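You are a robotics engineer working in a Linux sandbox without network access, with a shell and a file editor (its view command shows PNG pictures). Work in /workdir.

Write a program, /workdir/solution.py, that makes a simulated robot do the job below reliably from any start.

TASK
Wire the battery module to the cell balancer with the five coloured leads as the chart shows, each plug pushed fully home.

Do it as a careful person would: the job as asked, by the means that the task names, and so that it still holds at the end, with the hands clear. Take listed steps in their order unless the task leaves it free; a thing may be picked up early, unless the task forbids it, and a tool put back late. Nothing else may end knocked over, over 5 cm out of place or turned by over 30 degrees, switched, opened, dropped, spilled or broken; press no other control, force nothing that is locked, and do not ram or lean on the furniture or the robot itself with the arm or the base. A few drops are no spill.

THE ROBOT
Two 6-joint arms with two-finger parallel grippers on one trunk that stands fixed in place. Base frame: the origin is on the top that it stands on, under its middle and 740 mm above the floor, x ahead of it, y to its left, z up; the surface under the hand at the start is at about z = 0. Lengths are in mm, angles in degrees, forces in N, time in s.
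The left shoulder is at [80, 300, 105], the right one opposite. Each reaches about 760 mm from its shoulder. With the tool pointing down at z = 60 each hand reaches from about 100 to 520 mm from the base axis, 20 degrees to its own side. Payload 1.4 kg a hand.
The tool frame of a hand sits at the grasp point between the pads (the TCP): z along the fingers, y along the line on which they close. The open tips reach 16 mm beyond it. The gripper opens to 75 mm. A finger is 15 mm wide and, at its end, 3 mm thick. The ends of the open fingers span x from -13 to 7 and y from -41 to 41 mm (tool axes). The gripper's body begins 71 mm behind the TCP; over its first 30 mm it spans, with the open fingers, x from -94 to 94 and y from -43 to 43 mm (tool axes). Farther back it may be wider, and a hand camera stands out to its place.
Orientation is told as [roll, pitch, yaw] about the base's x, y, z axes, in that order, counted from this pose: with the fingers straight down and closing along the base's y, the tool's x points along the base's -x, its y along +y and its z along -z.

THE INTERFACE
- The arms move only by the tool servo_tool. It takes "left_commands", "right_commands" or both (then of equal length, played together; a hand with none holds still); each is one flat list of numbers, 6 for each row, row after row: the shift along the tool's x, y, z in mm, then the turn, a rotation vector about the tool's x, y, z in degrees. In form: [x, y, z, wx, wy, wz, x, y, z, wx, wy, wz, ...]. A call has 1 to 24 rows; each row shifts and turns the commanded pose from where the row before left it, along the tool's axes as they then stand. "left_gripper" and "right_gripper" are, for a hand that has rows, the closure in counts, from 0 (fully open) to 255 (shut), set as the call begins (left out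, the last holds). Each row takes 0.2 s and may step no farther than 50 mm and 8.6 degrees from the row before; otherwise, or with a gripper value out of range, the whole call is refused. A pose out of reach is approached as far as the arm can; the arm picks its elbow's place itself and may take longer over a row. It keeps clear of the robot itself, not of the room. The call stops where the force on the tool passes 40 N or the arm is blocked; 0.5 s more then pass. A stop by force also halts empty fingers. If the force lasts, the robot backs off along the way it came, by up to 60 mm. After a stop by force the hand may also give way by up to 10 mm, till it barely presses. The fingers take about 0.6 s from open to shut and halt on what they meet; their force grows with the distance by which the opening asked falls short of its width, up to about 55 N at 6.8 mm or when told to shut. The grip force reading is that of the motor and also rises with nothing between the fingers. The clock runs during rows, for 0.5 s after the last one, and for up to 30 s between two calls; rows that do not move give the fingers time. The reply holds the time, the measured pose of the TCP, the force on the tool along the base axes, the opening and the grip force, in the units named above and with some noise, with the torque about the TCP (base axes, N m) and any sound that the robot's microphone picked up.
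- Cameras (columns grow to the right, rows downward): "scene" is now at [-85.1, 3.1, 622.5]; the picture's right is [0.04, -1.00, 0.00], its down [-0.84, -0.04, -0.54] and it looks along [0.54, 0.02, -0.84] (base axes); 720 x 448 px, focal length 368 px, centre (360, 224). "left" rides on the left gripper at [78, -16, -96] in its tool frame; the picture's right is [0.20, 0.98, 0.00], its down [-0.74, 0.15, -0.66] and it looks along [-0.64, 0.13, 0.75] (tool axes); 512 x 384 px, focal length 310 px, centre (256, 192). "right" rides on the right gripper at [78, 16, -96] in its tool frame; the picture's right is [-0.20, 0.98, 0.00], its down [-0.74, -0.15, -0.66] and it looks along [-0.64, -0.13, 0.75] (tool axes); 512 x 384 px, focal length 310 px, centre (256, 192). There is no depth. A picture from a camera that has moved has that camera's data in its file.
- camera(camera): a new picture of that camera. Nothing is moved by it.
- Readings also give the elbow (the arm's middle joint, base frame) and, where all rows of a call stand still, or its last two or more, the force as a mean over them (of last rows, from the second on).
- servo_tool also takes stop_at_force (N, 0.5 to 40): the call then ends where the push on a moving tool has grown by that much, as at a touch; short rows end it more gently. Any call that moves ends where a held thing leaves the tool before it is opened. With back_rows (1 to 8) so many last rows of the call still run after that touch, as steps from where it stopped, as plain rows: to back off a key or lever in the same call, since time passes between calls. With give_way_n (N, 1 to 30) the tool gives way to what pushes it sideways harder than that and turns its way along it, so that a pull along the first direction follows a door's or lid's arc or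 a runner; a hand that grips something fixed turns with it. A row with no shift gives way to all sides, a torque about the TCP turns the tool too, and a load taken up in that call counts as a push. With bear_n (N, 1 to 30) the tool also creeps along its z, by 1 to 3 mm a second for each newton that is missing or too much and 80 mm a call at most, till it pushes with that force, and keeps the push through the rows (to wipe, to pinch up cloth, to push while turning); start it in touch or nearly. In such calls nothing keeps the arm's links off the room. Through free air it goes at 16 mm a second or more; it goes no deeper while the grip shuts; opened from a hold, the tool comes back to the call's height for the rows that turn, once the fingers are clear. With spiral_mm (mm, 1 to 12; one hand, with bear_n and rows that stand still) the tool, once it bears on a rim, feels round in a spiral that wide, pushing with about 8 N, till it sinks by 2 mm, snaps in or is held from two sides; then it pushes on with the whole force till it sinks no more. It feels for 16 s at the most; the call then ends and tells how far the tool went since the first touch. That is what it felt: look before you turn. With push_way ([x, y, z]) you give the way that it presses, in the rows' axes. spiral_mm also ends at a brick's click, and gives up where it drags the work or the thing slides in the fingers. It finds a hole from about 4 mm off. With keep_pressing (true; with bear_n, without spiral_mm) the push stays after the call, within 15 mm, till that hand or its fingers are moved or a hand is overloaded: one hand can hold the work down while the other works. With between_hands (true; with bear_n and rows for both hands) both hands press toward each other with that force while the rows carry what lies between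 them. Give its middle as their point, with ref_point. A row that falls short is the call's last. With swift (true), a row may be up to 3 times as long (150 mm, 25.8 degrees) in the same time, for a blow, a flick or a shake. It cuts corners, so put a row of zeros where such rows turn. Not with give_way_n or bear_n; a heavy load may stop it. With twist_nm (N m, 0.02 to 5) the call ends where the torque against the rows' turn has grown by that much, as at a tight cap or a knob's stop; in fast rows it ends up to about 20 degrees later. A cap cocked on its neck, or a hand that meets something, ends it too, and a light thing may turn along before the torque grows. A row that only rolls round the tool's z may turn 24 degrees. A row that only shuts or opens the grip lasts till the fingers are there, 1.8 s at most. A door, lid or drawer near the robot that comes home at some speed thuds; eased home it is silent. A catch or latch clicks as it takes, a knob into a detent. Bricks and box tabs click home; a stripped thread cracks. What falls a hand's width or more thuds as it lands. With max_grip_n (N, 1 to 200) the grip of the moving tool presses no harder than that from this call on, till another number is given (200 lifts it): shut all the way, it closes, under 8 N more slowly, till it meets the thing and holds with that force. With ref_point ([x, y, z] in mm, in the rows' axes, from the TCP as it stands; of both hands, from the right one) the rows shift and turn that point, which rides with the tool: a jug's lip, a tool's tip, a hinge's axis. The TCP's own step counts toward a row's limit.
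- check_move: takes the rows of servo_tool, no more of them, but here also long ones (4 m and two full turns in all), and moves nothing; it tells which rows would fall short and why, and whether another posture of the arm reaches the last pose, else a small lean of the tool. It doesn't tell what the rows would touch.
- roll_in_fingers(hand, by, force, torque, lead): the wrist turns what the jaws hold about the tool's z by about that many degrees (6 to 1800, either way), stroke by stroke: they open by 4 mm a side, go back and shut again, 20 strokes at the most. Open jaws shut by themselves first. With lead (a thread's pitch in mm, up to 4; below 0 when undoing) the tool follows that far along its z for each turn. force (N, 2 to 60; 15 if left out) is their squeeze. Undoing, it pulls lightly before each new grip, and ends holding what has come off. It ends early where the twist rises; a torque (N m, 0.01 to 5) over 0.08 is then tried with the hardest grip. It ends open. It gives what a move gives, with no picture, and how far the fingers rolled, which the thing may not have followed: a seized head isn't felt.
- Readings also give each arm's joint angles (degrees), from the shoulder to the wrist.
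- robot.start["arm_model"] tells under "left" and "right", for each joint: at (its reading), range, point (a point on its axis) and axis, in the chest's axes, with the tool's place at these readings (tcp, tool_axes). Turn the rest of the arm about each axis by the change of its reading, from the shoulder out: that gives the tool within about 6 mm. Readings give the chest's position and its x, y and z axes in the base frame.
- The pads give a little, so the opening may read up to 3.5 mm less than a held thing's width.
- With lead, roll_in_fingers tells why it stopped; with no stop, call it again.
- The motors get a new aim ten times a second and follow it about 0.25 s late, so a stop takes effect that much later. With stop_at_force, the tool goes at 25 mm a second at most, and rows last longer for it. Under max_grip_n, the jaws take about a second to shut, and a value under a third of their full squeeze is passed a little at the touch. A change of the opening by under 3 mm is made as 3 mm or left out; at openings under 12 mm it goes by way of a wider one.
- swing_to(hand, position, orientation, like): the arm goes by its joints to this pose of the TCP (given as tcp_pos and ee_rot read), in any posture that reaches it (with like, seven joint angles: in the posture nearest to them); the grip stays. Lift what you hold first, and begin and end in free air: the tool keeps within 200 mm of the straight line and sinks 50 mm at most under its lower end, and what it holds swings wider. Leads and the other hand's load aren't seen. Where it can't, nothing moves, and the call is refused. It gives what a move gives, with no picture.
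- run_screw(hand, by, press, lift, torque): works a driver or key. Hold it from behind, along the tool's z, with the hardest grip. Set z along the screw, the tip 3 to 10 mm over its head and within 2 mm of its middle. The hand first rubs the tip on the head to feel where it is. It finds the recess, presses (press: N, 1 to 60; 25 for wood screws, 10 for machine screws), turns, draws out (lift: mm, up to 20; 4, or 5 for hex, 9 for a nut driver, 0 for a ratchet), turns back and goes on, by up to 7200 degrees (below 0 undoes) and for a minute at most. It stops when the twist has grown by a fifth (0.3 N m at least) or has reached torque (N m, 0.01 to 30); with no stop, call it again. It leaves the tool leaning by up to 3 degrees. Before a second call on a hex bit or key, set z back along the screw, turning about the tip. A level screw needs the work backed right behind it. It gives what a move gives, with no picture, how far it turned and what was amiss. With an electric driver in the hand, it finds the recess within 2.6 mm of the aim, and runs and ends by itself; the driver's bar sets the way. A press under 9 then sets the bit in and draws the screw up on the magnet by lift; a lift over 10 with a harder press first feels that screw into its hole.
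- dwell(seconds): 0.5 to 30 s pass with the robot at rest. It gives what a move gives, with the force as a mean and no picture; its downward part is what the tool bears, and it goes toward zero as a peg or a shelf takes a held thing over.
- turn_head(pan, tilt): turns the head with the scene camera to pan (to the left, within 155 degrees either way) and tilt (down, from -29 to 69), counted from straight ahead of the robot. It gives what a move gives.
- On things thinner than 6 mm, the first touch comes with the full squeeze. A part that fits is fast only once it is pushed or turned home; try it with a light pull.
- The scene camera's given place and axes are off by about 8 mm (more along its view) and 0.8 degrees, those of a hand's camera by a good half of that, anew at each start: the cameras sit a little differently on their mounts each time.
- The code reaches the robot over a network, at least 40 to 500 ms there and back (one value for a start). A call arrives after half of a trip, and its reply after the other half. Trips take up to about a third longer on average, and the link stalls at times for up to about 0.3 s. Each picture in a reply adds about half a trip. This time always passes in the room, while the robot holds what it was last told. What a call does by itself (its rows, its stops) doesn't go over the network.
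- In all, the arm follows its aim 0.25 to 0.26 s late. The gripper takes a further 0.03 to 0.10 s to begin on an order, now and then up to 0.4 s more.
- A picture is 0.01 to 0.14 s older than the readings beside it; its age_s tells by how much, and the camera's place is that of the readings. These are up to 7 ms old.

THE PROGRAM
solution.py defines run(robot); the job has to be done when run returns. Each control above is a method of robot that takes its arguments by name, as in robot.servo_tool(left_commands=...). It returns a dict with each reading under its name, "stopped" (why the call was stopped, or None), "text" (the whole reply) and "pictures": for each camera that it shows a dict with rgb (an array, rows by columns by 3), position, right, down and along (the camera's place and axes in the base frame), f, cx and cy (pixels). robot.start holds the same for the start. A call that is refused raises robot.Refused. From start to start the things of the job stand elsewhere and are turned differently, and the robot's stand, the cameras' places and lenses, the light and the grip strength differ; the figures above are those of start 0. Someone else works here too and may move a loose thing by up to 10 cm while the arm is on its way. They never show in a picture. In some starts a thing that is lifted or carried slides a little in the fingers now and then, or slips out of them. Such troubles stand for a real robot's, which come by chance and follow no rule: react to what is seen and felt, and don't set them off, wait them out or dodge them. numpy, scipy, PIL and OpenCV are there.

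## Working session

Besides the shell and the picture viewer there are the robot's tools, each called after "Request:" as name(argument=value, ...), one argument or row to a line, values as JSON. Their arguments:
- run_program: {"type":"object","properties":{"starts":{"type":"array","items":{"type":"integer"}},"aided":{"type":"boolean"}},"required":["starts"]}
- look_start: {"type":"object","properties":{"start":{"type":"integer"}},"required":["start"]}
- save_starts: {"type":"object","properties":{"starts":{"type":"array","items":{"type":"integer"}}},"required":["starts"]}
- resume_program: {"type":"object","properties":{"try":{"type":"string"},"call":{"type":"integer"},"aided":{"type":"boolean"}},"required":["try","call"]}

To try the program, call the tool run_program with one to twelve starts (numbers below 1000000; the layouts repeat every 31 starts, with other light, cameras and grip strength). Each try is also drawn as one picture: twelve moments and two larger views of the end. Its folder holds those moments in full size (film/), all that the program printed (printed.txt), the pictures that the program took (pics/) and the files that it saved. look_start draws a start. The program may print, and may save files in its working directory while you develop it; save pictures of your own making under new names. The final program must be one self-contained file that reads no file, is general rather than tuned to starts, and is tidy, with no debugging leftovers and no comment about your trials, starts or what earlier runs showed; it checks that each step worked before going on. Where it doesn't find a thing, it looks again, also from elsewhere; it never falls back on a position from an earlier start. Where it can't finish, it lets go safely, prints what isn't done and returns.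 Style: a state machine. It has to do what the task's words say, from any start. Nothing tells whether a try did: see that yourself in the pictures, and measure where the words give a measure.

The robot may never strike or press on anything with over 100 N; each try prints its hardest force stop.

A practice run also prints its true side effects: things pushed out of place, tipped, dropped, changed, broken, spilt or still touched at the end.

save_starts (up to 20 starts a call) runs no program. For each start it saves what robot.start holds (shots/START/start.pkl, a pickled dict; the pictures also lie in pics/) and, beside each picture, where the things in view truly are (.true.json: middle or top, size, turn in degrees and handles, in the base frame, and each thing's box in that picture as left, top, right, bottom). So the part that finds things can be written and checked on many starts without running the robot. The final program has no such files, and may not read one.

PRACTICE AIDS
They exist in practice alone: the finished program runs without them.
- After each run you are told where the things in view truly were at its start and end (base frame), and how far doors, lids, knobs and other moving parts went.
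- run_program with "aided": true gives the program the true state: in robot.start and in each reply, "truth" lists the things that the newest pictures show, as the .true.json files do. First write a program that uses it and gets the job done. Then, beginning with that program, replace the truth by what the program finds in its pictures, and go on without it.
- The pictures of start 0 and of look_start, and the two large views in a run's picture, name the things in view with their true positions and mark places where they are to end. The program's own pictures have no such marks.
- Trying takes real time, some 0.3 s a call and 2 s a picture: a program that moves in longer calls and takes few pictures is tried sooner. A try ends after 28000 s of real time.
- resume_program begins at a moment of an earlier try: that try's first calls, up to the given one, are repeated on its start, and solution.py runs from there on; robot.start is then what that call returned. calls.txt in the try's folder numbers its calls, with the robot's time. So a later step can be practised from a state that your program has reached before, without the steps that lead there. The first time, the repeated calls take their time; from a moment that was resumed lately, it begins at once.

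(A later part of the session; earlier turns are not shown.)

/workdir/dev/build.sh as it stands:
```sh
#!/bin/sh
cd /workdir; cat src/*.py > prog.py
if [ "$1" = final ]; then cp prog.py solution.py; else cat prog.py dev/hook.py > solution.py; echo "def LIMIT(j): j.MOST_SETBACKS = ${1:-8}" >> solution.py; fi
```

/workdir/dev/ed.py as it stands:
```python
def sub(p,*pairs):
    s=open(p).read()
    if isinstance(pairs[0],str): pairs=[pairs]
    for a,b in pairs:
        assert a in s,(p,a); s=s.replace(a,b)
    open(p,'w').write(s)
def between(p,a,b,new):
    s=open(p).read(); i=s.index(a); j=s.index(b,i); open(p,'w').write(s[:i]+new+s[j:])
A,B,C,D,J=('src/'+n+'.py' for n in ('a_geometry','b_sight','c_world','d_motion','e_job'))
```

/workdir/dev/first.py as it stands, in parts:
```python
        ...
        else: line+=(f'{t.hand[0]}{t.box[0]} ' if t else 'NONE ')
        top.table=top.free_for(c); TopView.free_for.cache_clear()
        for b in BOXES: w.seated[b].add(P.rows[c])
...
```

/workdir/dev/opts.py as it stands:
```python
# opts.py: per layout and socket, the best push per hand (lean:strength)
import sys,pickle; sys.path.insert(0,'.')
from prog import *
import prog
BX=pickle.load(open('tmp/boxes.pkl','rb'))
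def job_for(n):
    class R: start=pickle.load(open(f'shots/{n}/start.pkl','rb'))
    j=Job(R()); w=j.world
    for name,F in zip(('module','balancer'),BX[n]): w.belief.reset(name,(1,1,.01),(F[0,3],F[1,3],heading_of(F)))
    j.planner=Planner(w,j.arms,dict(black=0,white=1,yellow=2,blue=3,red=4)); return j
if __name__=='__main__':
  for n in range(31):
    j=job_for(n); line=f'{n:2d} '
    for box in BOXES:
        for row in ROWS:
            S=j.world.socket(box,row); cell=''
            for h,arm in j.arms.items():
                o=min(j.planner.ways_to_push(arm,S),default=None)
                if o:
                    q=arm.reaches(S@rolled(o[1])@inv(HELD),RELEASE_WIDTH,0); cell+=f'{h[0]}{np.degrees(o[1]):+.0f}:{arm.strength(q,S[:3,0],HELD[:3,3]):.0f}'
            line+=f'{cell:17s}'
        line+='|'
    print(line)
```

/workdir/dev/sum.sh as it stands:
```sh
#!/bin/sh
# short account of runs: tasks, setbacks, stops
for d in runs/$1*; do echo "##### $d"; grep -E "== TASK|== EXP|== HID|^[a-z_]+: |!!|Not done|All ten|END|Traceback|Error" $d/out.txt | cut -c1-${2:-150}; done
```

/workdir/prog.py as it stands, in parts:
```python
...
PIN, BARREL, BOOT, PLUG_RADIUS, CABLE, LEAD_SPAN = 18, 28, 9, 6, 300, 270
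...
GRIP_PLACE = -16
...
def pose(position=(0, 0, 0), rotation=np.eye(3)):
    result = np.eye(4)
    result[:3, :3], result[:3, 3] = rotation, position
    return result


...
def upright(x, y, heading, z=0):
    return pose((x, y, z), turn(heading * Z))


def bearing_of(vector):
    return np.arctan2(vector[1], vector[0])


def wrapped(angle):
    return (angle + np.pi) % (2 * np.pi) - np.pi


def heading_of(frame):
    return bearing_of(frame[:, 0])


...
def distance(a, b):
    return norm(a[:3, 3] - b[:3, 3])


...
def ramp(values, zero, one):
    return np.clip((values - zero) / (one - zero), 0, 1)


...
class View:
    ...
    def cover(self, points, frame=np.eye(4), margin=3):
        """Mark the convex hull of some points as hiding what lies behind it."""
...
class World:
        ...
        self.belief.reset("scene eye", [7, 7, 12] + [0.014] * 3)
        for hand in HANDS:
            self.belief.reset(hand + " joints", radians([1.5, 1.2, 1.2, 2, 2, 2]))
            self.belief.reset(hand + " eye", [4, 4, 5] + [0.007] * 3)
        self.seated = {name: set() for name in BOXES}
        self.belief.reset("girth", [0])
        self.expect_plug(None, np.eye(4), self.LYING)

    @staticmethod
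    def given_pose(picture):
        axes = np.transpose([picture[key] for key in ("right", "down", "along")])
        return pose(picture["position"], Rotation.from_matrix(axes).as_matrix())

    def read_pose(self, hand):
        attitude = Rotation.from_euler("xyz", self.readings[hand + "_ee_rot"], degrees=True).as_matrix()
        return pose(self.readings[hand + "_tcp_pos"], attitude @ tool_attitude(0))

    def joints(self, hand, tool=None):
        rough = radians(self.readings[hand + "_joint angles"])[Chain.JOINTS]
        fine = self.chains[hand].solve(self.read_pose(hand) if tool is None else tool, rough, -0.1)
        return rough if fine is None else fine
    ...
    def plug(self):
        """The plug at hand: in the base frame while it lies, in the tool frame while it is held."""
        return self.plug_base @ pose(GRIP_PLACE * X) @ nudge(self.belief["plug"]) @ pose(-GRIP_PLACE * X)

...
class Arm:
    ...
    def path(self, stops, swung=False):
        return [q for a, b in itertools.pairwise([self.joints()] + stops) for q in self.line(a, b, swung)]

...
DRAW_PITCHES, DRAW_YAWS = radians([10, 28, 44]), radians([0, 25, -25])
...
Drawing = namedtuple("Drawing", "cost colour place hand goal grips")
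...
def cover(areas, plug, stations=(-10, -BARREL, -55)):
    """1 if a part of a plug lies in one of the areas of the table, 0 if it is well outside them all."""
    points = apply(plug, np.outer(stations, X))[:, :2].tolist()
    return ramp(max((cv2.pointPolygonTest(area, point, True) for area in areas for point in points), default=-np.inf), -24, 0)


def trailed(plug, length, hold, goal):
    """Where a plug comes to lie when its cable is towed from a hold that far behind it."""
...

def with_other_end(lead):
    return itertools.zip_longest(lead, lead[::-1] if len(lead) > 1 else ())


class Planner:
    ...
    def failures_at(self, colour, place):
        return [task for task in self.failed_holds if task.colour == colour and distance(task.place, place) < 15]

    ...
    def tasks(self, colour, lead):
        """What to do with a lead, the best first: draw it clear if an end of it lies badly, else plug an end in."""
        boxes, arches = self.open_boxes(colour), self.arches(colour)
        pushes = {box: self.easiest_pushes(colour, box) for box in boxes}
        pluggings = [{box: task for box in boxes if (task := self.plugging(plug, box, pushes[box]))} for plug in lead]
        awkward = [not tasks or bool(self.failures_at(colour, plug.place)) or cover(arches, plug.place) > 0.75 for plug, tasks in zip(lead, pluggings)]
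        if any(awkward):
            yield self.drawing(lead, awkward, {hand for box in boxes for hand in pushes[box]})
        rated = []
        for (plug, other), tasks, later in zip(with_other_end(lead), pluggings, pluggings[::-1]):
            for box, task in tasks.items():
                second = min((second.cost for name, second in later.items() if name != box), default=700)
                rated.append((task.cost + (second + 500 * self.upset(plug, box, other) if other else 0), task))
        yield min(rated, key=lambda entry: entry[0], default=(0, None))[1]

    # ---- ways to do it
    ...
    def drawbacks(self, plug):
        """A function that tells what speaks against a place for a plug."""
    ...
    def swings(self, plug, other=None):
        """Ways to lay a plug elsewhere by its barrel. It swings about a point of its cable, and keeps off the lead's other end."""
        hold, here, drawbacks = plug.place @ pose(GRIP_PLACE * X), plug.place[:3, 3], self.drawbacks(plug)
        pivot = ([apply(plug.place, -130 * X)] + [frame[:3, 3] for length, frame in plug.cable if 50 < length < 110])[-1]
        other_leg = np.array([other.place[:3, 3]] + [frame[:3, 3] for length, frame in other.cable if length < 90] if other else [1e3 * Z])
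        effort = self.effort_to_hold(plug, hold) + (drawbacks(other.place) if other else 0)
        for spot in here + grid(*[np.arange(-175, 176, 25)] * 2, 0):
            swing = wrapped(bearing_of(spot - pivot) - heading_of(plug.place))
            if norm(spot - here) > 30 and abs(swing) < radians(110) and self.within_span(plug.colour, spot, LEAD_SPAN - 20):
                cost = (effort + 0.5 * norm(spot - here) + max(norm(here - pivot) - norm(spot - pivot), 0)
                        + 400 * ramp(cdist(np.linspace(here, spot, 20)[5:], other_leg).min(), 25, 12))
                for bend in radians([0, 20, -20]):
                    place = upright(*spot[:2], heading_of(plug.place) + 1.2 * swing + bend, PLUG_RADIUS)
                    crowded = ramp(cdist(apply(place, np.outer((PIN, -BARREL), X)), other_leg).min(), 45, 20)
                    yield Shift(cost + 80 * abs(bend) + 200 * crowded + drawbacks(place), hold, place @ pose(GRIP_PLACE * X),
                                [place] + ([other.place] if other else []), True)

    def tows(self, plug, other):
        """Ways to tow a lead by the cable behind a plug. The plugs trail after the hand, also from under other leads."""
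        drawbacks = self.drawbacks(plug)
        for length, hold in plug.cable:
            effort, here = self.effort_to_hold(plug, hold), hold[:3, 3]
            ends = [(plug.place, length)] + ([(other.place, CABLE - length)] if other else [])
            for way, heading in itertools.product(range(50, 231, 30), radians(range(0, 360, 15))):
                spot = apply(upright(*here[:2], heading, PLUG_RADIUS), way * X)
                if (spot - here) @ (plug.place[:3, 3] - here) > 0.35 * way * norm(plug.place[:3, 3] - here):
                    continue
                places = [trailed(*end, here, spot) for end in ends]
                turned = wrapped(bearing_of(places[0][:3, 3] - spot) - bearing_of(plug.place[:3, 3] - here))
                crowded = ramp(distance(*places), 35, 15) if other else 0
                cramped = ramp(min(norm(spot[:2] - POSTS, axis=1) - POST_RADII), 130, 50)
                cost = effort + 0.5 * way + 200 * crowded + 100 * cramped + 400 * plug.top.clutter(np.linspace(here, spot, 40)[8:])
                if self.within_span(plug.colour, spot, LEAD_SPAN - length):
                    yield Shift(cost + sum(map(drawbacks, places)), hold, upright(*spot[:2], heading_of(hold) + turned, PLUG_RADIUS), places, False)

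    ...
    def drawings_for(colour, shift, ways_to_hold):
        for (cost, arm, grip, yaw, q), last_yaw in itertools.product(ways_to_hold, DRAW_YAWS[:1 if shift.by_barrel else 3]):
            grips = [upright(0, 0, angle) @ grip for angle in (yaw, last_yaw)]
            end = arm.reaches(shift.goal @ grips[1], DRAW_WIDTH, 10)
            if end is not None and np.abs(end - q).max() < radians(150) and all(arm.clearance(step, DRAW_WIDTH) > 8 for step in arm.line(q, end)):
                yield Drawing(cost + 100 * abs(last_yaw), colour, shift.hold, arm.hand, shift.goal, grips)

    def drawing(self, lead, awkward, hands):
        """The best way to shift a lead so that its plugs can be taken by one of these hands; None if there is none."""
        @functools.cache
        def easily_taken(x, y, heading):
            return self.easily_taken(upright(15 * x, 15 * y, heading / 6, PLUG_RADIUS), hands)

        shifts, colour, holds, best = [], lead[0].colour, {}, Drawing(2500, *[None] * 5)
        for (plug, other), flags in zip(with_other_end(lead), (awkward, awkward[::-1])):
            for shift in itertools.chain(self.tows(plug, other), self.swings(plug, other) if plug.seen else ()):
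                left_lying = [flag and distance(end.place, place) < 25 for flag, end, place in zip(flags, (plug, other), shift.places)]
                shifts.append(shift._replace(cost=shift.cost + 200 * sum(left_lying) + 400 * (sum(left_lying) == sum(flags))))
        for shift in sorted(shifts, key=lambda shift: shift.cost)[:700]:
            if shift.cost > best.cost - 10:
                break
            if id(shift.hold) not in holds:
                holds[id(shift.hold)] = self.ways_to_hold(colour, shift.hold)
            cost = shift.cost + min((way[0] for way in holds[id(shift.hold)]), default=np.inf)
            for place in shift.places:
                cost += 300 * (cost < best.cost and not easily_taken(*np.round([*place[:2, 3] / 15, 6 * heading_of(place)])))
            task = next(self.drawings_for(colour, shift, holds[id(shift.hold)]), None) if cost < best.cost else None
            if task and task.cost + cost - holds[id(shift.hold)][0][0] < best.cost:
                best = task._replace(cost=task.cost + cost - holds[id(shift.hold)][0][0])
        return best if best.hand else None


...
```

```bash
cd /workdir && sed -i 's/top.table=top.free_for(c); TopView.free_for.cache_clear()/top.table=top.bare_but_for[c]; top.bare_but_for={k:np.maximum(b,top.table) for k,b in top.bare_but_for.items()}/' dev/first.py && /usr/bin/time -v python3 dev/first.py 0 6 2>&1 | grep -E "^[0-9]|Maximum res|Elapsed|Error"; python3 dev/draws.py 020 021 022 | cut -c1-190
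```

```text
0:12 whi tow157 (240,-38,-15) > (170,83,-30) - was (367,-131,-32) (327,-187,-31) | exp (266,-34,-51) (264,-89,-61) | got (284,-23,-40) (241,-91,-52)
0:9 red tow182 (212,144,71) > (152,-78,124) - was (396,144,-13) (381,76,-13) | exp (266,66,52) (286,41,42) | got (257,82,49) (300,39,45)
0:9 blu tow209 (254,27,99) > (107,112,59) - was (271,-181,71) | exp (197,77,-21) (227,-90,-59) | got (298,88,19) (284,-142,86)
0:9 blu tow105 (201,49,87) > (144,106,49) - was (298,88,19) (284,-142,86) | exp (239,80,-15) (258,-110,-62) | got (223,174,71) (306,-102,100)
1:1 red tow146 (222,-83,13) > (186,53,-37) - was (367,-67,12) (381,-136,12) | exp (270,-41,-48) (323,-119,-51) | got (308,-41,-27) (298,-134,-30)
1:1 whi tow115 (156,-129,7) > (216,93,-61) - was (266,-94,25) (288,-167,16) | exp (218,-40,-89) (250,-94,-15) | got (263,-6,-68) (237,-98,-67)
1:1 blu tow176 (250,-239,-105) > (180,-118,-115) - was (435,-288,-38) (392,-343,-38) | exp (283,-254,-53) (317,-236,-41) | got (290,-252,-51) (341,-209,-48)
1:1 blu tow180 (203,-94,25) > (97,-122,52) - was (341,-209,-48) (290,-252,-51) | exp (264,-177,-18) (246,-227,-37) | got (282,-164,-18) (248,-219,-19)
1:1 blu tow66 (241,-162,23) > (198,-137,-14) - was (301,-133,23) | exp (243,-149,-11) | got (257,-105,34)
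1:1 blu tow33 (230,-123,30) > (217,-106,82) - was (257,-105,34) | exp (219,-90,82) | got (233,-85,66)
1:2 whi tow144 (206,-192,-34) > (85,-122,-44) y was (367,-163,-18) (345,-230,-18) | exp (250,-190,-23) (255,-153,-11) | got (226,-163,-21) (245,-128,-30)
1:2 blu tow178 (282,-283,-113) > (212,-405,-69) - was (470,-318,-32) (433,-377,-32) | exp (389,-373,4) (341,-323,32) | got (387,-372,10) (377,-316,7)
1:21 whi tow164 (170,-200,57) > (115,-104,29) - was (334,-200,-1) (323,-269,-1) | exp (270,-179,-26) (243,-219,-42) | got (264,-177,-27) (246,-241,-31)
1:23 whi tow129 (320,-318,172) > (250,-439,166) - was (406,-165,-95) (353,-194,-116) | exp (320,-289,65) (362,-236,61) | got (258,-301,-85) (351,-289,-74)
1:23 whi tow142 (290,-440,175) > (277,-488,168) - was (351,-289,-74) (258,-301,-85) | exp (266,-323,93) (342,-319,69) | got (251,-338,-82) (344,-333,-71)
1:23 whi tow41 (362,-370,109) > (292,-410,45) - was (344,-333,-71) (251,-338,-82) | exp (331,-370,46) (254,-320,98) | got (305,-377,-123) (247,-335,-126)
1:6 whi tow170 (174,-140,70) > (64,-140,67) y was (342,-115,4) (347,-185,4) | exp (235,-129,4) (243,-168,-9) | got (238,-128,2) (244,-182,0)
1:6 whi swing (228,-182,0) > (259,-195,-49) - was (238,-128,2) (244,-182,0) | exp (269,-207,-49) (240,-128,0) | got (272,-199,-16) (240,-129,-15)
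1:6 blu tow158 (311,-297,-59) > (241,-418,-15) - was (486,-291,-24) (458,-355,-24) | exp (392,-360,21) (400,-320,32) | got (398,-367,20) (388,-298,22)
1:8 red tow183 (180,17,-59) > (95,-130,-22) - was (360,84,1) (362,14,1) | exp (234,-28,36) (224,1,45) | got (247,-25,35) (193,28,40)
1:8 red tow81 (126,-17,32) > (139,-65,64) - was (193,28,40) (247,-25,35) | exp (165,3,59) (239,-23,38) | got (171,5,69) (243,-22,59)
1:8 yel tow160 (153,241,-51) > (109,77,13) y was (334,225,-34) (295,167,-34) | exp (227,163,36) (261,208,41) | got (250,141,34) (284,215,27)
1:8 blu tow176 (314,-306,93) > (314,-476,136) - was (483,-257,13) (498,-325,13) | exp (419,-317,56) (456,-345,43) | got (380,-323,62) (447,-360,57)
2:31 whi tow119 (166,-16,-22) > (81,131,-45) y was (281,-45,-14) (281,-67,10) | exp (169,16,-52) (211,-5,-46) | got (193,82,-1) (249,-62,-36)
2:31 whi tow67 (190,-30,-22) > (177,18,-50) - was (193,82,-1) (249,-62,-36) | exp (202,-27,-59) (186,82,0) | got (228,-7,-27) (195,79,-23)
2:31 whi tow58 (140,99,-30) > (165,143,-50) y was (195,79,-23) (228,-7,-27) | exp (205,13,-56) (189,79,-23) | got (228,-7,-27) (219,123,-16)
2:31 whi tow44 (188,9,-24) > (201,57,-82) - was (219,123,-16) (228,-7,-27) | exp (203,21,-77) (212,124,-15) | got (232,33,-41) (220,120,-36)
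2:35 red tow171 (154,18,-80) > (69,-129,-35) - was (328,55,-6) (321,-15,-6) | exp (211,-43,31) (209,-11,40) | got (219,-48,36) (202,3,34)
2:35 blu tow41 (260,-187,22) > (224,-151,-34) - was (293,-162,31) (329,-222,31) | exp (257,-169,-19) (328,-229,30) | got (266,-146,7) (329,-228,3)
2:35 red tow134 (115,-134,29) > (235,-254,95) - was (202,3,34) (219,-48,36) | exp (204,-126,104) (196,-43,97) | got (214,-124,99) (181,-90,90)
2:35 red tow61 (167,-148,73) > (211,-173,117) - was (182,-89,80) | exp (184,-125,105) | got (191,-113,101)
2:36 whi tow79 (168,-91,-17) > (168,109,-73) - was (315,-124,-39) (244,-113,-15) | exp (223,-23,-67) (220,-81,-62) | got (196,-27,-58) (312,-126,-52)
2:36 whi tow60 (256,-32,-80) > (178,45,-70) - was (312,-126,-52) (196,-27,-58) | exp (242,-33,-50) (189,-24,-60) | got (240,-45,-54) (199,-17,-9)
2:36 whi tow102 (160,77,-50) > (215,172,-65) - was (240,-45,-54) (199,-17,-9) | exp (182,52,-105) (225,-33,-59) | got (192,15,-57) (242,36,-87)
2:36 whi tow66 (214,42,28) > (193,-36,86) - was (280,41,-5) | exp (218,13,62) | got (210,16,85)
2:38 blu tow144 (321,-261,-45) > (251,-382,2) - was (485,-244,-23) (457,-308,-23) | exp (385,-319,25) (418,-274,33) | got (390,-315,18) (376,-253,22)
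2:42 whi tow129 (182,-34,-3) > (162,44,-31) - was (307,-62,-7) (298,-132,-7) | exp (258,-43,-42) (295,-125,-21) | got (264,-39,-34) (257,-110,-37)
2:44 whi tow176 (204,-51,55) > (83,-121,74) y was (379,-60,-6) (372,-130,-6) | exp (245,-76,16) (264,-114,2) | got (258,-82,15) (249,-136,19)
2:44 whi tow112 (144,-97,-2) > (144,103,-82) y was (258,-82,15) (249,-136,19) | exp (177,-1,-72) (223,-116,-53) | got (185,-3,-74) (183,-65,-63)
2:44 blu tow183 (261,-158,-124) > (166,-103,-117) - was (431,-230,-35) (390,-287,-35) | exp (306,-220,-40) (326,-184,-27) | got (390,-287,-35) (431,-230,-35)
2:44 blu tow179 (275,-142,33) > (169,-114,41) - was (431,-230,-35) (390,-287,-35) | exp (329,-183,-24) (314,-225,-37) | got (341,-161,-21) (313,-236,-26)
2:45 whi tow157 (164,-76,18) > (164,154,-46) y was (320,-91,-1) (324,-122,17) | exp (214,16,-70) (241,-31,-67) | got (239,23,-63) (198,-25,-65)
2:46 whi tow150 (205,-162,48) > (70,-125,27) - was (346,-111,25) (376,-175,25) | exp (221,-129,-1) (263,-162,-11) | got (218,-123,2) (258,-181,-1)
2:47 blu tow149 (337,-205,-41) > (267,-327,7) - was (520,-200,-38) (477,-255,-38) | exp (401,-263,25) (436,-225,31) | got (411,-270,6) (421,-211,7)
2:48 bla tow64 (262,35,5) > (227,70,-24) - was (311,127,7) (325,37,3) | exp (276,44,-25) (306,128,7) | got (285,51,-22) (311,123,-12)
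2:48 bla tow25 (265,56,-60) > (287,78,-45) - was (284,40,-57) | exp (298,67,-45) | got (310,65,-44)
2:48 whi tow110 (238,-218,15) > (91,-133,-20) - was (379,-164,-2) (345,-195,13) | exp (228,-166,-14) (277,-192,-17) | got (199,-178,-35) (315,-152,-21)
2:48 whi tow122 (181,-58,-35) > (152,48,-55) - was (315,-152,-21) (199,-178,-35) | exp (234,-83,-58) (176,-143,-75) | got (230,-96,-60) (167,-121,-66)
2:48 whi tow178 (134,54,-2) > (177,79,-19) - was (230,-96,-60) (167,-121,-66) | exp (214,-86,-63) (153,-94,-84) | got (226,-91,-80) (157,-99,-81)
```

```bash
cd /workdir && sh dev/sum.sh 022_start31 170 | head -50; PIC=tmp/a.png python3 dev/first.py 0 10 3 18 2>&1 | tail
```

```text
##### runs/022_start31
  == TASK Plugg red cover 0.0 (310 54 6 h0) right module lean 0 cost 6
  == TASK Plugg red cover 0.0 (308 -22 6 h0) left balancer lean 0 cost 9
  == TASK Plugg black cover 0.0 (280 154 6 h0) left module lean 30 cost 47
  == HIDDEN white (78 -43 6 h133)
  == TASK Plugg black cover 0.0 (274 76 6 h-45) left balancer lean 0 cost -3
  == TASK Drawi white cover 0.0 (166 -16 6 h-22) right DRAW to (81 131 6 h-45) cost 241
  == EXPECT (169 16 6 h-52) (211 -5 6 h-46) [[44.0, -0.0, 175.0], [-38.0, -8.0, -151.0]]
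  == TASK Drawi white cover 0.0 (190 -30 6 h-22) left DRAW to (177 18 6 h-50) cost 547
  == EXPECT (202 -27 6 h-59) (186 82 6 h0) [[0.0, -10.0, 0.0], [0.0, -10.0, 0.0]]
  == TASK Drawi white cover 0.0 (140 99 6 h-30) left DRAW to (165 143 6 h-50) cost 393
  == EXPECT (205 13 6 h-56) (189 79 6 h-23) [[0.0, -10.0, 0.0], [2.0, -10.0, 25.0]]
  == TASK Drawi white cover 0.0 (188 9 6 h-24) left DRAW to (201 57 6 h-82) cost 420
  == EXPECT (203 21 6 h-77) (212 124 6 h-15) [[0.0, -10.0, 0.0], [0.0, -10.0, 0.0]]
  == TASK Drawi white cover 0.0 (198 131 6 h-38) right DRAW to (229 182 6 h65) cost 230
  == EXPECT (236 196 6 h65) (225 33 6 h-38) [[0.0, -10.0, 0.0], [0.0, -10.0, 0.0]]
withdraw: the hand is held back
withdraw: the hand is held back
withdraw: the hand is held back
withdraw: the hand is held back
withdraw: the hand is held back
withdraw: the hand is held back
withdraw: the hand is held back
withdraw: the hand is held back
withdraw: the hand is held back
withdraw: the hand is held back
withdraw: the hand is held back
Not done: white lead to the module, white lead to the balancer, yellow lead to the module, yellow lead to the balancer, blue lead to the module, blue lead to the balancer
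END t 586.7 cpu 74 setbacks 16
0 red:rm bla:lb whi:[tow r 415 10s] yel:lm blu:rb 
10 red:lm bla:rm whi:[tow r 188 8s] yel:lm blu:[tow r 66 2s] 
3 red:lm bla:rm whi:[tow r 80 4s] yel:lm blu:rb 
18 red:rm bla:rm whi:[tow l 100 2s] yel:lm blu:rb 
```

View /workdir/tmp/a.png

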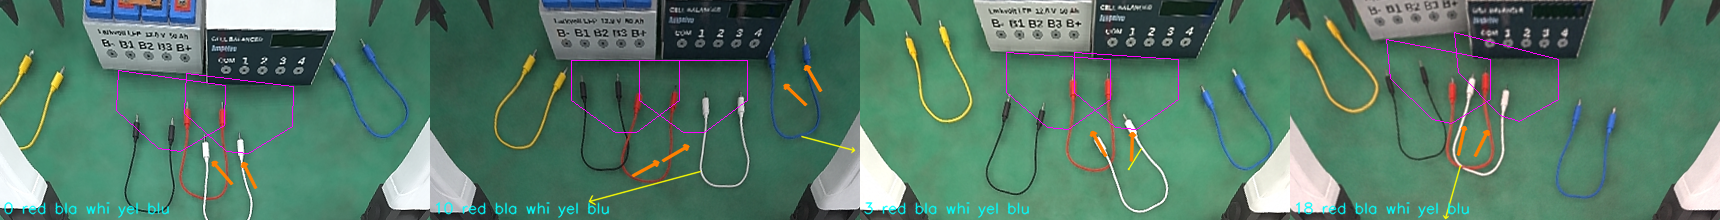

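```bash
cd /workdir && cat src/a_geometry.py | sed -n 1,140p; cat dev/film.py
```

```text
"""Wire a battery module to a cell balancer with five banana leads, as the chart shows.

The program has four layers:
  geometry  shapes of the things, of the hands and of the arms,
  sight     one Gaussian belief about cameras, arms and things, fitted to edges in the pictures,
  motion    paths, fine moves and pushes for arms whose joints are soft and have friction,
  job       a state machine that takes the plugs one by one and pushes each home.

Lengths are in mm, angles in radians, forces in N. A pose is a 4 x 4 matrix. The frame of a plug
lies in the front of its barrel with x along the pin, that of a socket in its mouth with x inward,
that of a box under the middle of its front face with x inward.
"""
import contextlib
import copy
import functools
import itertools
import math
from collections import namedtuple

import cv2
import numpy as np
from numpy import radians
from numpy.linalg import inv, norm
from scipy.linalg import null_space
from scipy.optimize import nnls
from scipy.sparse.csgraph import dijkstra
from scipy.spatial.distance import cdist
from scipy.spatial.transform import Rotation

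# ---------------------------------------------------------------- geometry

X, Y, Z = np.eye(3)
HANDS = ("left", "right")
COLOURS = ("black", "red", "white", "yellow", "blue")
ROWS = range(len(COLOURS))

Box = namedtuple("Box", "width depth face_top top light_face socket_names")
BOXES = {
    "module": Box(198.2, 135, 98, 114, True, ("B-", "B1", "B2", "B3", "B+")),
    "balancer": Box(204.5, 150, 122.7, 122.7, False, ("COM", "1", "2", "3", "4")),
}
FOOT, SOCKET_HEIGHT, SOCKET_PITCH, DISC_RADIUS, HOLE_RADIUS = 1.9, 40, 34, 9.35, 2.2
PIN, BARREL, BOOT, PLUG_RADIUS, CABLE, LEAD_SPAN = 18, 28, 9, 6, 300, 270

FINGER_TIP = np.array([7.3, 0, 13.5])
FINGER_SLANT = -0.082
FINGER_STATIONS = np.array([0, 4, 10, 18, 26, 34, 42, 50, 58, 85])
FINGER_THICKNESS = np.array([2.2, 2.7, 3.4, 4.3, 5.0, 6.9, 9.7, 12.3, 14.9, 40])
FINGER_BREADTH = np.array([14.1, 18.2, 24.4, 30.9, 37.1, 43.3, 49.6, 55.9, 62.2, 85])
CAMERA_MIDDLE, CAMERA_HALF = np.array([93, 16, -108]), 12
BODY, WRIST = ((-94, -43, -101), (20, 43, -57)), ((-40, -40, -200), (40, 40, -110))
GRIP_PLACE = -16
POSTS, POST_RADII, ARM_RADIUS = np.array([(10, 0), (60, 300), (60, -300)]), np.array([36, 66, 66]), 45
ARM_PLATE, HEAD_PLATE = Box(234, 114, 22, 22, False, ()), Box(110, 110, 40, 40, False, ())
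PLATES = ((ARM_PLATE, (3, 300)), (ARM_PLATE, (3, -300)), (HEAD_PLATE, (-45, 0)))


def turn(vector):
    return cv2.Rodrigues(np.asarray(vector, float))[0]


def turn_of(matrix):
    return cv2.Rodrigues(np.ascontiguousarray(matrix))[0].ravel()


def pose(position=(0, 0, 0), rotation=np.eye(3)):
    result = np.eye(4)
    result[:3, :3], result[:3, 3] = rotation, position
    return result


def nudge(six):
    return pose(six[:3], turn(six[3:]))


def upright(x, y, heading, z=0):
    return pose((x, y, z), turn(heading * Z))


def bearing_of(vector):
    return np.arctan2(vector[1], vector[0])


def wrapped(angle):
    return (angle + np.pi) % (2 * np.pi) - np.pi


def heading_of(frame):
    return bearing_of(frame[:, 0])


def apply(frame, points):
    return np.asarray(points) @ frame[:3, :3].T + frame[:3, 3]


def shifted(frame, vector):
    return pose(frame[:3, 3] + vector, frame[:3, :3])


def distance(a, b):
    return norm(a[:3, 3] - b[:3, 3])


def rolled(angle):
    return pose(rotation=turn(angle * X))


def grid(*axes):
    return np.stack(np.meshgrid(*axes, indexing="ij"), -1).reshape(-1, len(axes)).astype(float)


def tool_attitude(pitch):
    """Fingers down and closing along y, then swung forward by the pitch."""
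    return turn(-pitch * Y) @ np.diag([-1.0, 1, -1])


def socket_in_box(row):
    return pose((0, (2 - row) * SOCKET_PITCH, SOCKET_HEIGHT))


def box_bounds(box):
    return np.array([0, -box.width / 2, 0]), np.array([box.depth, box.width / 2, box.top])


def box_gap(box, frame, points):
    """Distance of each point from a box, negative inside it."""
    low, high = box_bounds(box)
    local = apply(inv(frame), points)
    beyond = np.maximum(low - local, local - high)
    return norm(np.maximum(beyond, 0), axis=-1) + np.minimum(beyond.max(-1), 0)


def hidden_by_box(box, frame, eye, points, margin=0):
    low, high = box_bounds(box)
    start = apply(inv(frame), eye)
    ray = apply(inv(frame), points) - start + 1e-9
    a, b = (low - margin - start) / ray, (high + margin - start) / ray
    enter, leave = np.minimum(a, b).max(-1), np.maximum(a, b).min(-1)
    return (enter < leave) & (enter < 1) & (leave > 0)

# film.py RUN [FROM TO]: the head pictures at each survey, cropped to the work, with the task chosen -> tmp/a.png
import sys,pickle,glob,re; import numpy as np, cv2
d=glob.glob(f'runs/{sys.argv[1]}*')[0]; L=pickle.load(open(d+'/log.pkl','rb')); a,b=(map(int,sys.argv[2:4]) if len(sys.argv)>2 else (0,9999)); items=[]
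for l in open(d+'/out.txt'):
    m=re.match(r'\[(\d+)\] t=\S+ (\w+)',l)
    if m and m[2]=='survey': items.append([int(m[1])+1,''])
    if '== TASK' in l: w=l.split(); items[-1][1]=' '.join([w[2][:4],w[3],w[10][0]]+([w[11][:3],w[13]] if w[2]!='Drawi' else []))
out=[]
for i,t in items:
    if not a<=i<=b or i>=len(L) or 'scene' not in L[i][2]['pictures']: continue
    p=L[i][2]['pictures']['scene']; im=cv2.imdecode(p['rgb'],1)[...,::-1]; im=(255*(im/255.)**.85).astype(np.uint8)
    R=np.array([p['right'],p['down'],p['along']]); g=np.stack(np.meshgrid(np.linspace(430,-430,430),np.linspace(540,100,220),[0]),-1)[:,:,0][...,[1,0,2]]
    c=(g-p['position'])@R.T; uv=(c[...,:2]/c[...,2:]*p['f']+(p['cx'],p['cy'])).astype(np.float32); im=cv2.remap(im,uv,None,cv2.INTER_CUBIC)
    cv2.putText(im,f'{i} {t}',(3,213),0,.5,(255,255,0),1,cv2.LINE_AA); out.append(im)
cols=4 if len(out)>6 else min(3,len(out)); out+=[0*out[0]]*(-len(out)%cols); cv2.imwrite('tmp/a.png',np.vstack([np.hstack(out[i:i+cols]) for i in range(0,len(out),cols)]))
```

```bash
cd /workdir && python3 dev/film.py 022_start31 && echo ok
```

```text
ok
```

View /workdir/tmp/a.png

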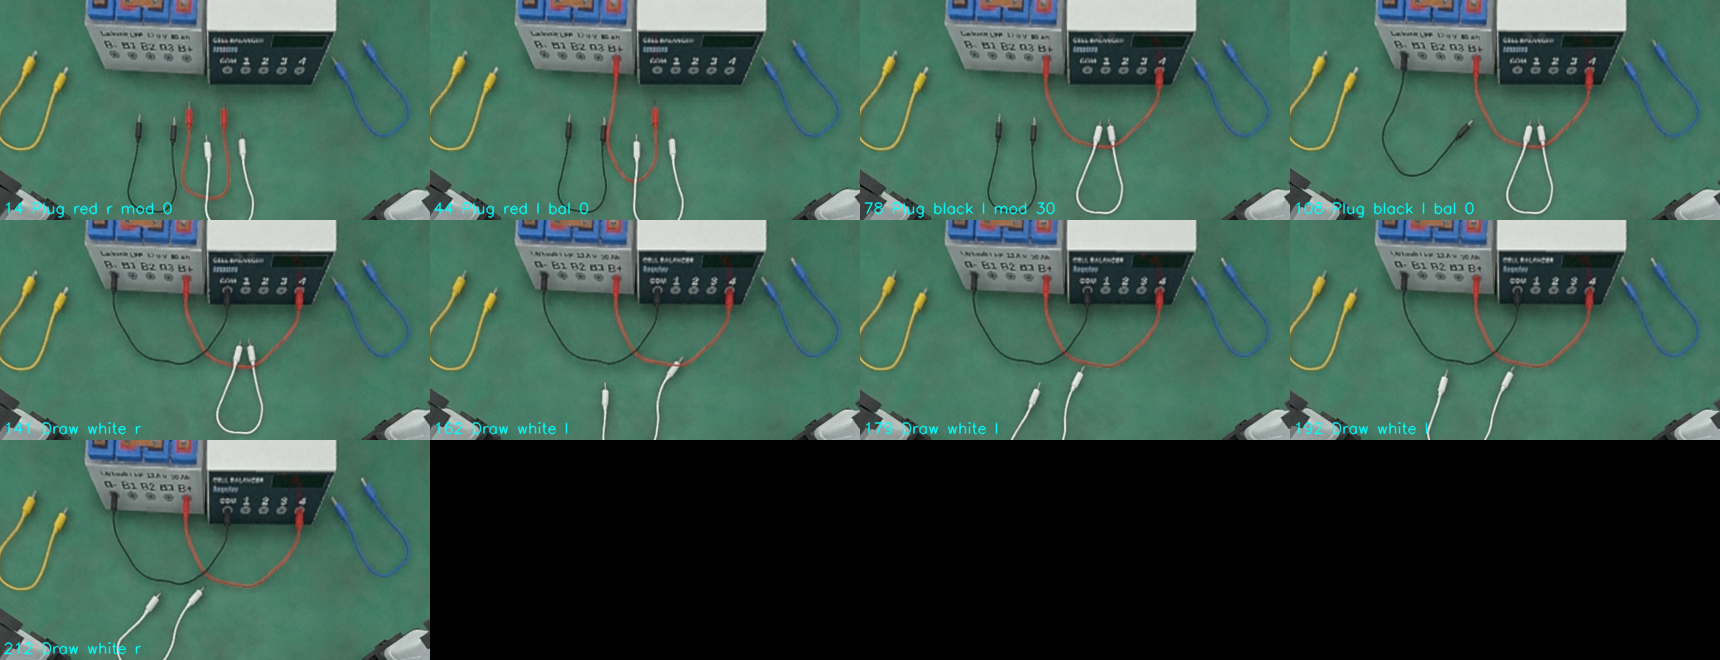

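```bash
cd /workdir && cp -r src tmp/src_022b && cat > tmp/e1.py <<'EOF'
import sys; sys.path.insert(0,'dev')
from ed import *
sub(J,
('''def with_other_end(lead):''',
'''def sprung_back(start, place):
    """A lead is stiff: the shorter the way of a plug, the more of its turn is lost again when the hand lets go."""
    lost = wrapped(heading_of(start) - heading_of(place)) * (0.12 + 0.35 * ramp(distance(start, place), 130, 40))
    return place @ pose(-30 * X) @ upright(0, 0, lost) @ pose(30 * X)


def with_other_end(lead):'''),
('''        """What to do with a lead, the best first: draw it clear if an end of it lies badly, else plug an end in."""''',
 '''        """What to do with a lead, the best first: draw it clear if it lies badly and that is likely to help, else plug an end in."""'''),
('''        awkward = [not tasks or bool(self.failures_at(colour, plug.place)) or cover(arches, plug.place) > 0.75 for plug, tasks in zip(lead, pluggings)]
        if any(awkward):
            yield self.drawing(lead, awkward, {hand for box in boxes for hand in pushes[box]})
''',
'''        fenced = [cover(arches, plug.place) > 0.75 for plug in lead]
        awkward = [under or not tasks or bool(self.failures_at(colour, plug.place)) for plug, tasks, under in zip(lead, pluggings, fenced)]
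        drawing = any(awkward) and self.drawing(lead, awkward, {hand for box in boxes for hand in pushes[box]})
        drawn = sum(isinstance(task, Drawing) and task.colour == colour for task in self.failed_holds)
        if drawing and (all(awkward) or (any(fenced) and drawn < 3) or drawing.cost + 100 * drawn < 350):
            yield drawing
'''),
('''        yield min(rated, key=lambda entry: entry[0], default=(0, None))[1]
''','''        yield min(rated, key=lambda entry: entry[0], default=(0, drawing))[1]
'''),
('''                    place = upright(*spot[:2], heading_of(plug.place) + 1.2 * swing + bend, PLUG_RADIUS)
''','''                    laid = upright(*spot[:2], heading_of(plug.place) + 1.2 * swing + bend, PLUG_RADIUS)
                    place = sprung_back(plug.place, laid)
'''),
('''drawbacks(place), hold, place @ pose(GRIP_PLACE * X),''','''drawbacks(place), hold, laid @ pose(GRIP_PLACE * X),'''),
('''                places = [trailed(*end, here, spot) for end in ends]
                turned = wrapped(bearing_of(places[0][:3, 3] - spot) - bearing_of(plug.place[:3, 3] - here))
''','''                places = [trailed(*end, here, spot) for end in ends]
                turned = wrapped(bearing_of(places[0][:3, 3] - spot) - bearing_of(plug.place[:3, 3] - here))
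                places = [sprung_back(start, place) for (start, _), place in zip(ends, places)]
'''),
('''    @staticmethod
    def drawings_for(colour, shift, ways_to_hold):
        for (cost, arm, grip, yaw, q), last_yaw in itertools.product(ways_to_hold, DRAW_YAWS[:1 if shift.by_barrel else 3]):
''','''    @staticmethod
    def drawings_for(colour, shift, ways_to_hold):
        turned = wrapped(heading_of(shift.goal) - heading_of(shift.hold))
        for (cost, arm, grip, yaw, q), last_yaw in itertools.product(ways_to_hold, DRAW_YAWS[:1 if shift.by_barrel else 3]):
'''),
('''                yield Drawing(cost + 100 * abs(last_yaw), colour, shift.hold, arm.hand, shift.goal, grips)
''','''                cost += 100 * abs(last_yaw) + 300 * max(-last_yaw * turned, 0) + 80 * ramp(min(q[2], end[2]), radians(40), radians(20))
                yield Drawing(cost, colour, shift.hold, arm.hand, shift.goal, grips)
'''),
('''key=lambda shift: shift.cost)[:700]:''','''key=lambda shift: shift.cost)[:2000]:'''),
)
EOF
python3 tmp/e1.py && sh dev/build.sh 14 && time python3 dev/first.py 0 10 3 18 1 8 13 17 2>&1 | tail
```

```text
0 red:rm bla:lb whi:[tow r 418 9s] yel:lm blu:rb 
10 red:lm bla:rm whi:[tow l 224 8s] yel:lm blu:[tow r 66 2s] 
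3 red:lm bla:rm whi:[tow r 47 2s] yel:lm blu:rb 
18 red:rm bla:rm whi:[tow l 115 3s] yel:lm blu:rb 
1 bla:lb red:[tow r 86 2s] yel:lm whi:[tow l 235 4s] blu:[tow r 69 3s] 
8 bla:lm whi:rb red:[tow r 158 3s] yel:lm blu:[tow r 104 1s] 
13 red:lm bla:lb whi:[tow r 131 3s] yel:lm blu:[tow r 65 2s] 
17 red:rm bla:rm whi:[tow r 244 6s] yel:lm blu:rb 
real	1m9.882s
user	1m8.812s
sys	0m0.725s
```

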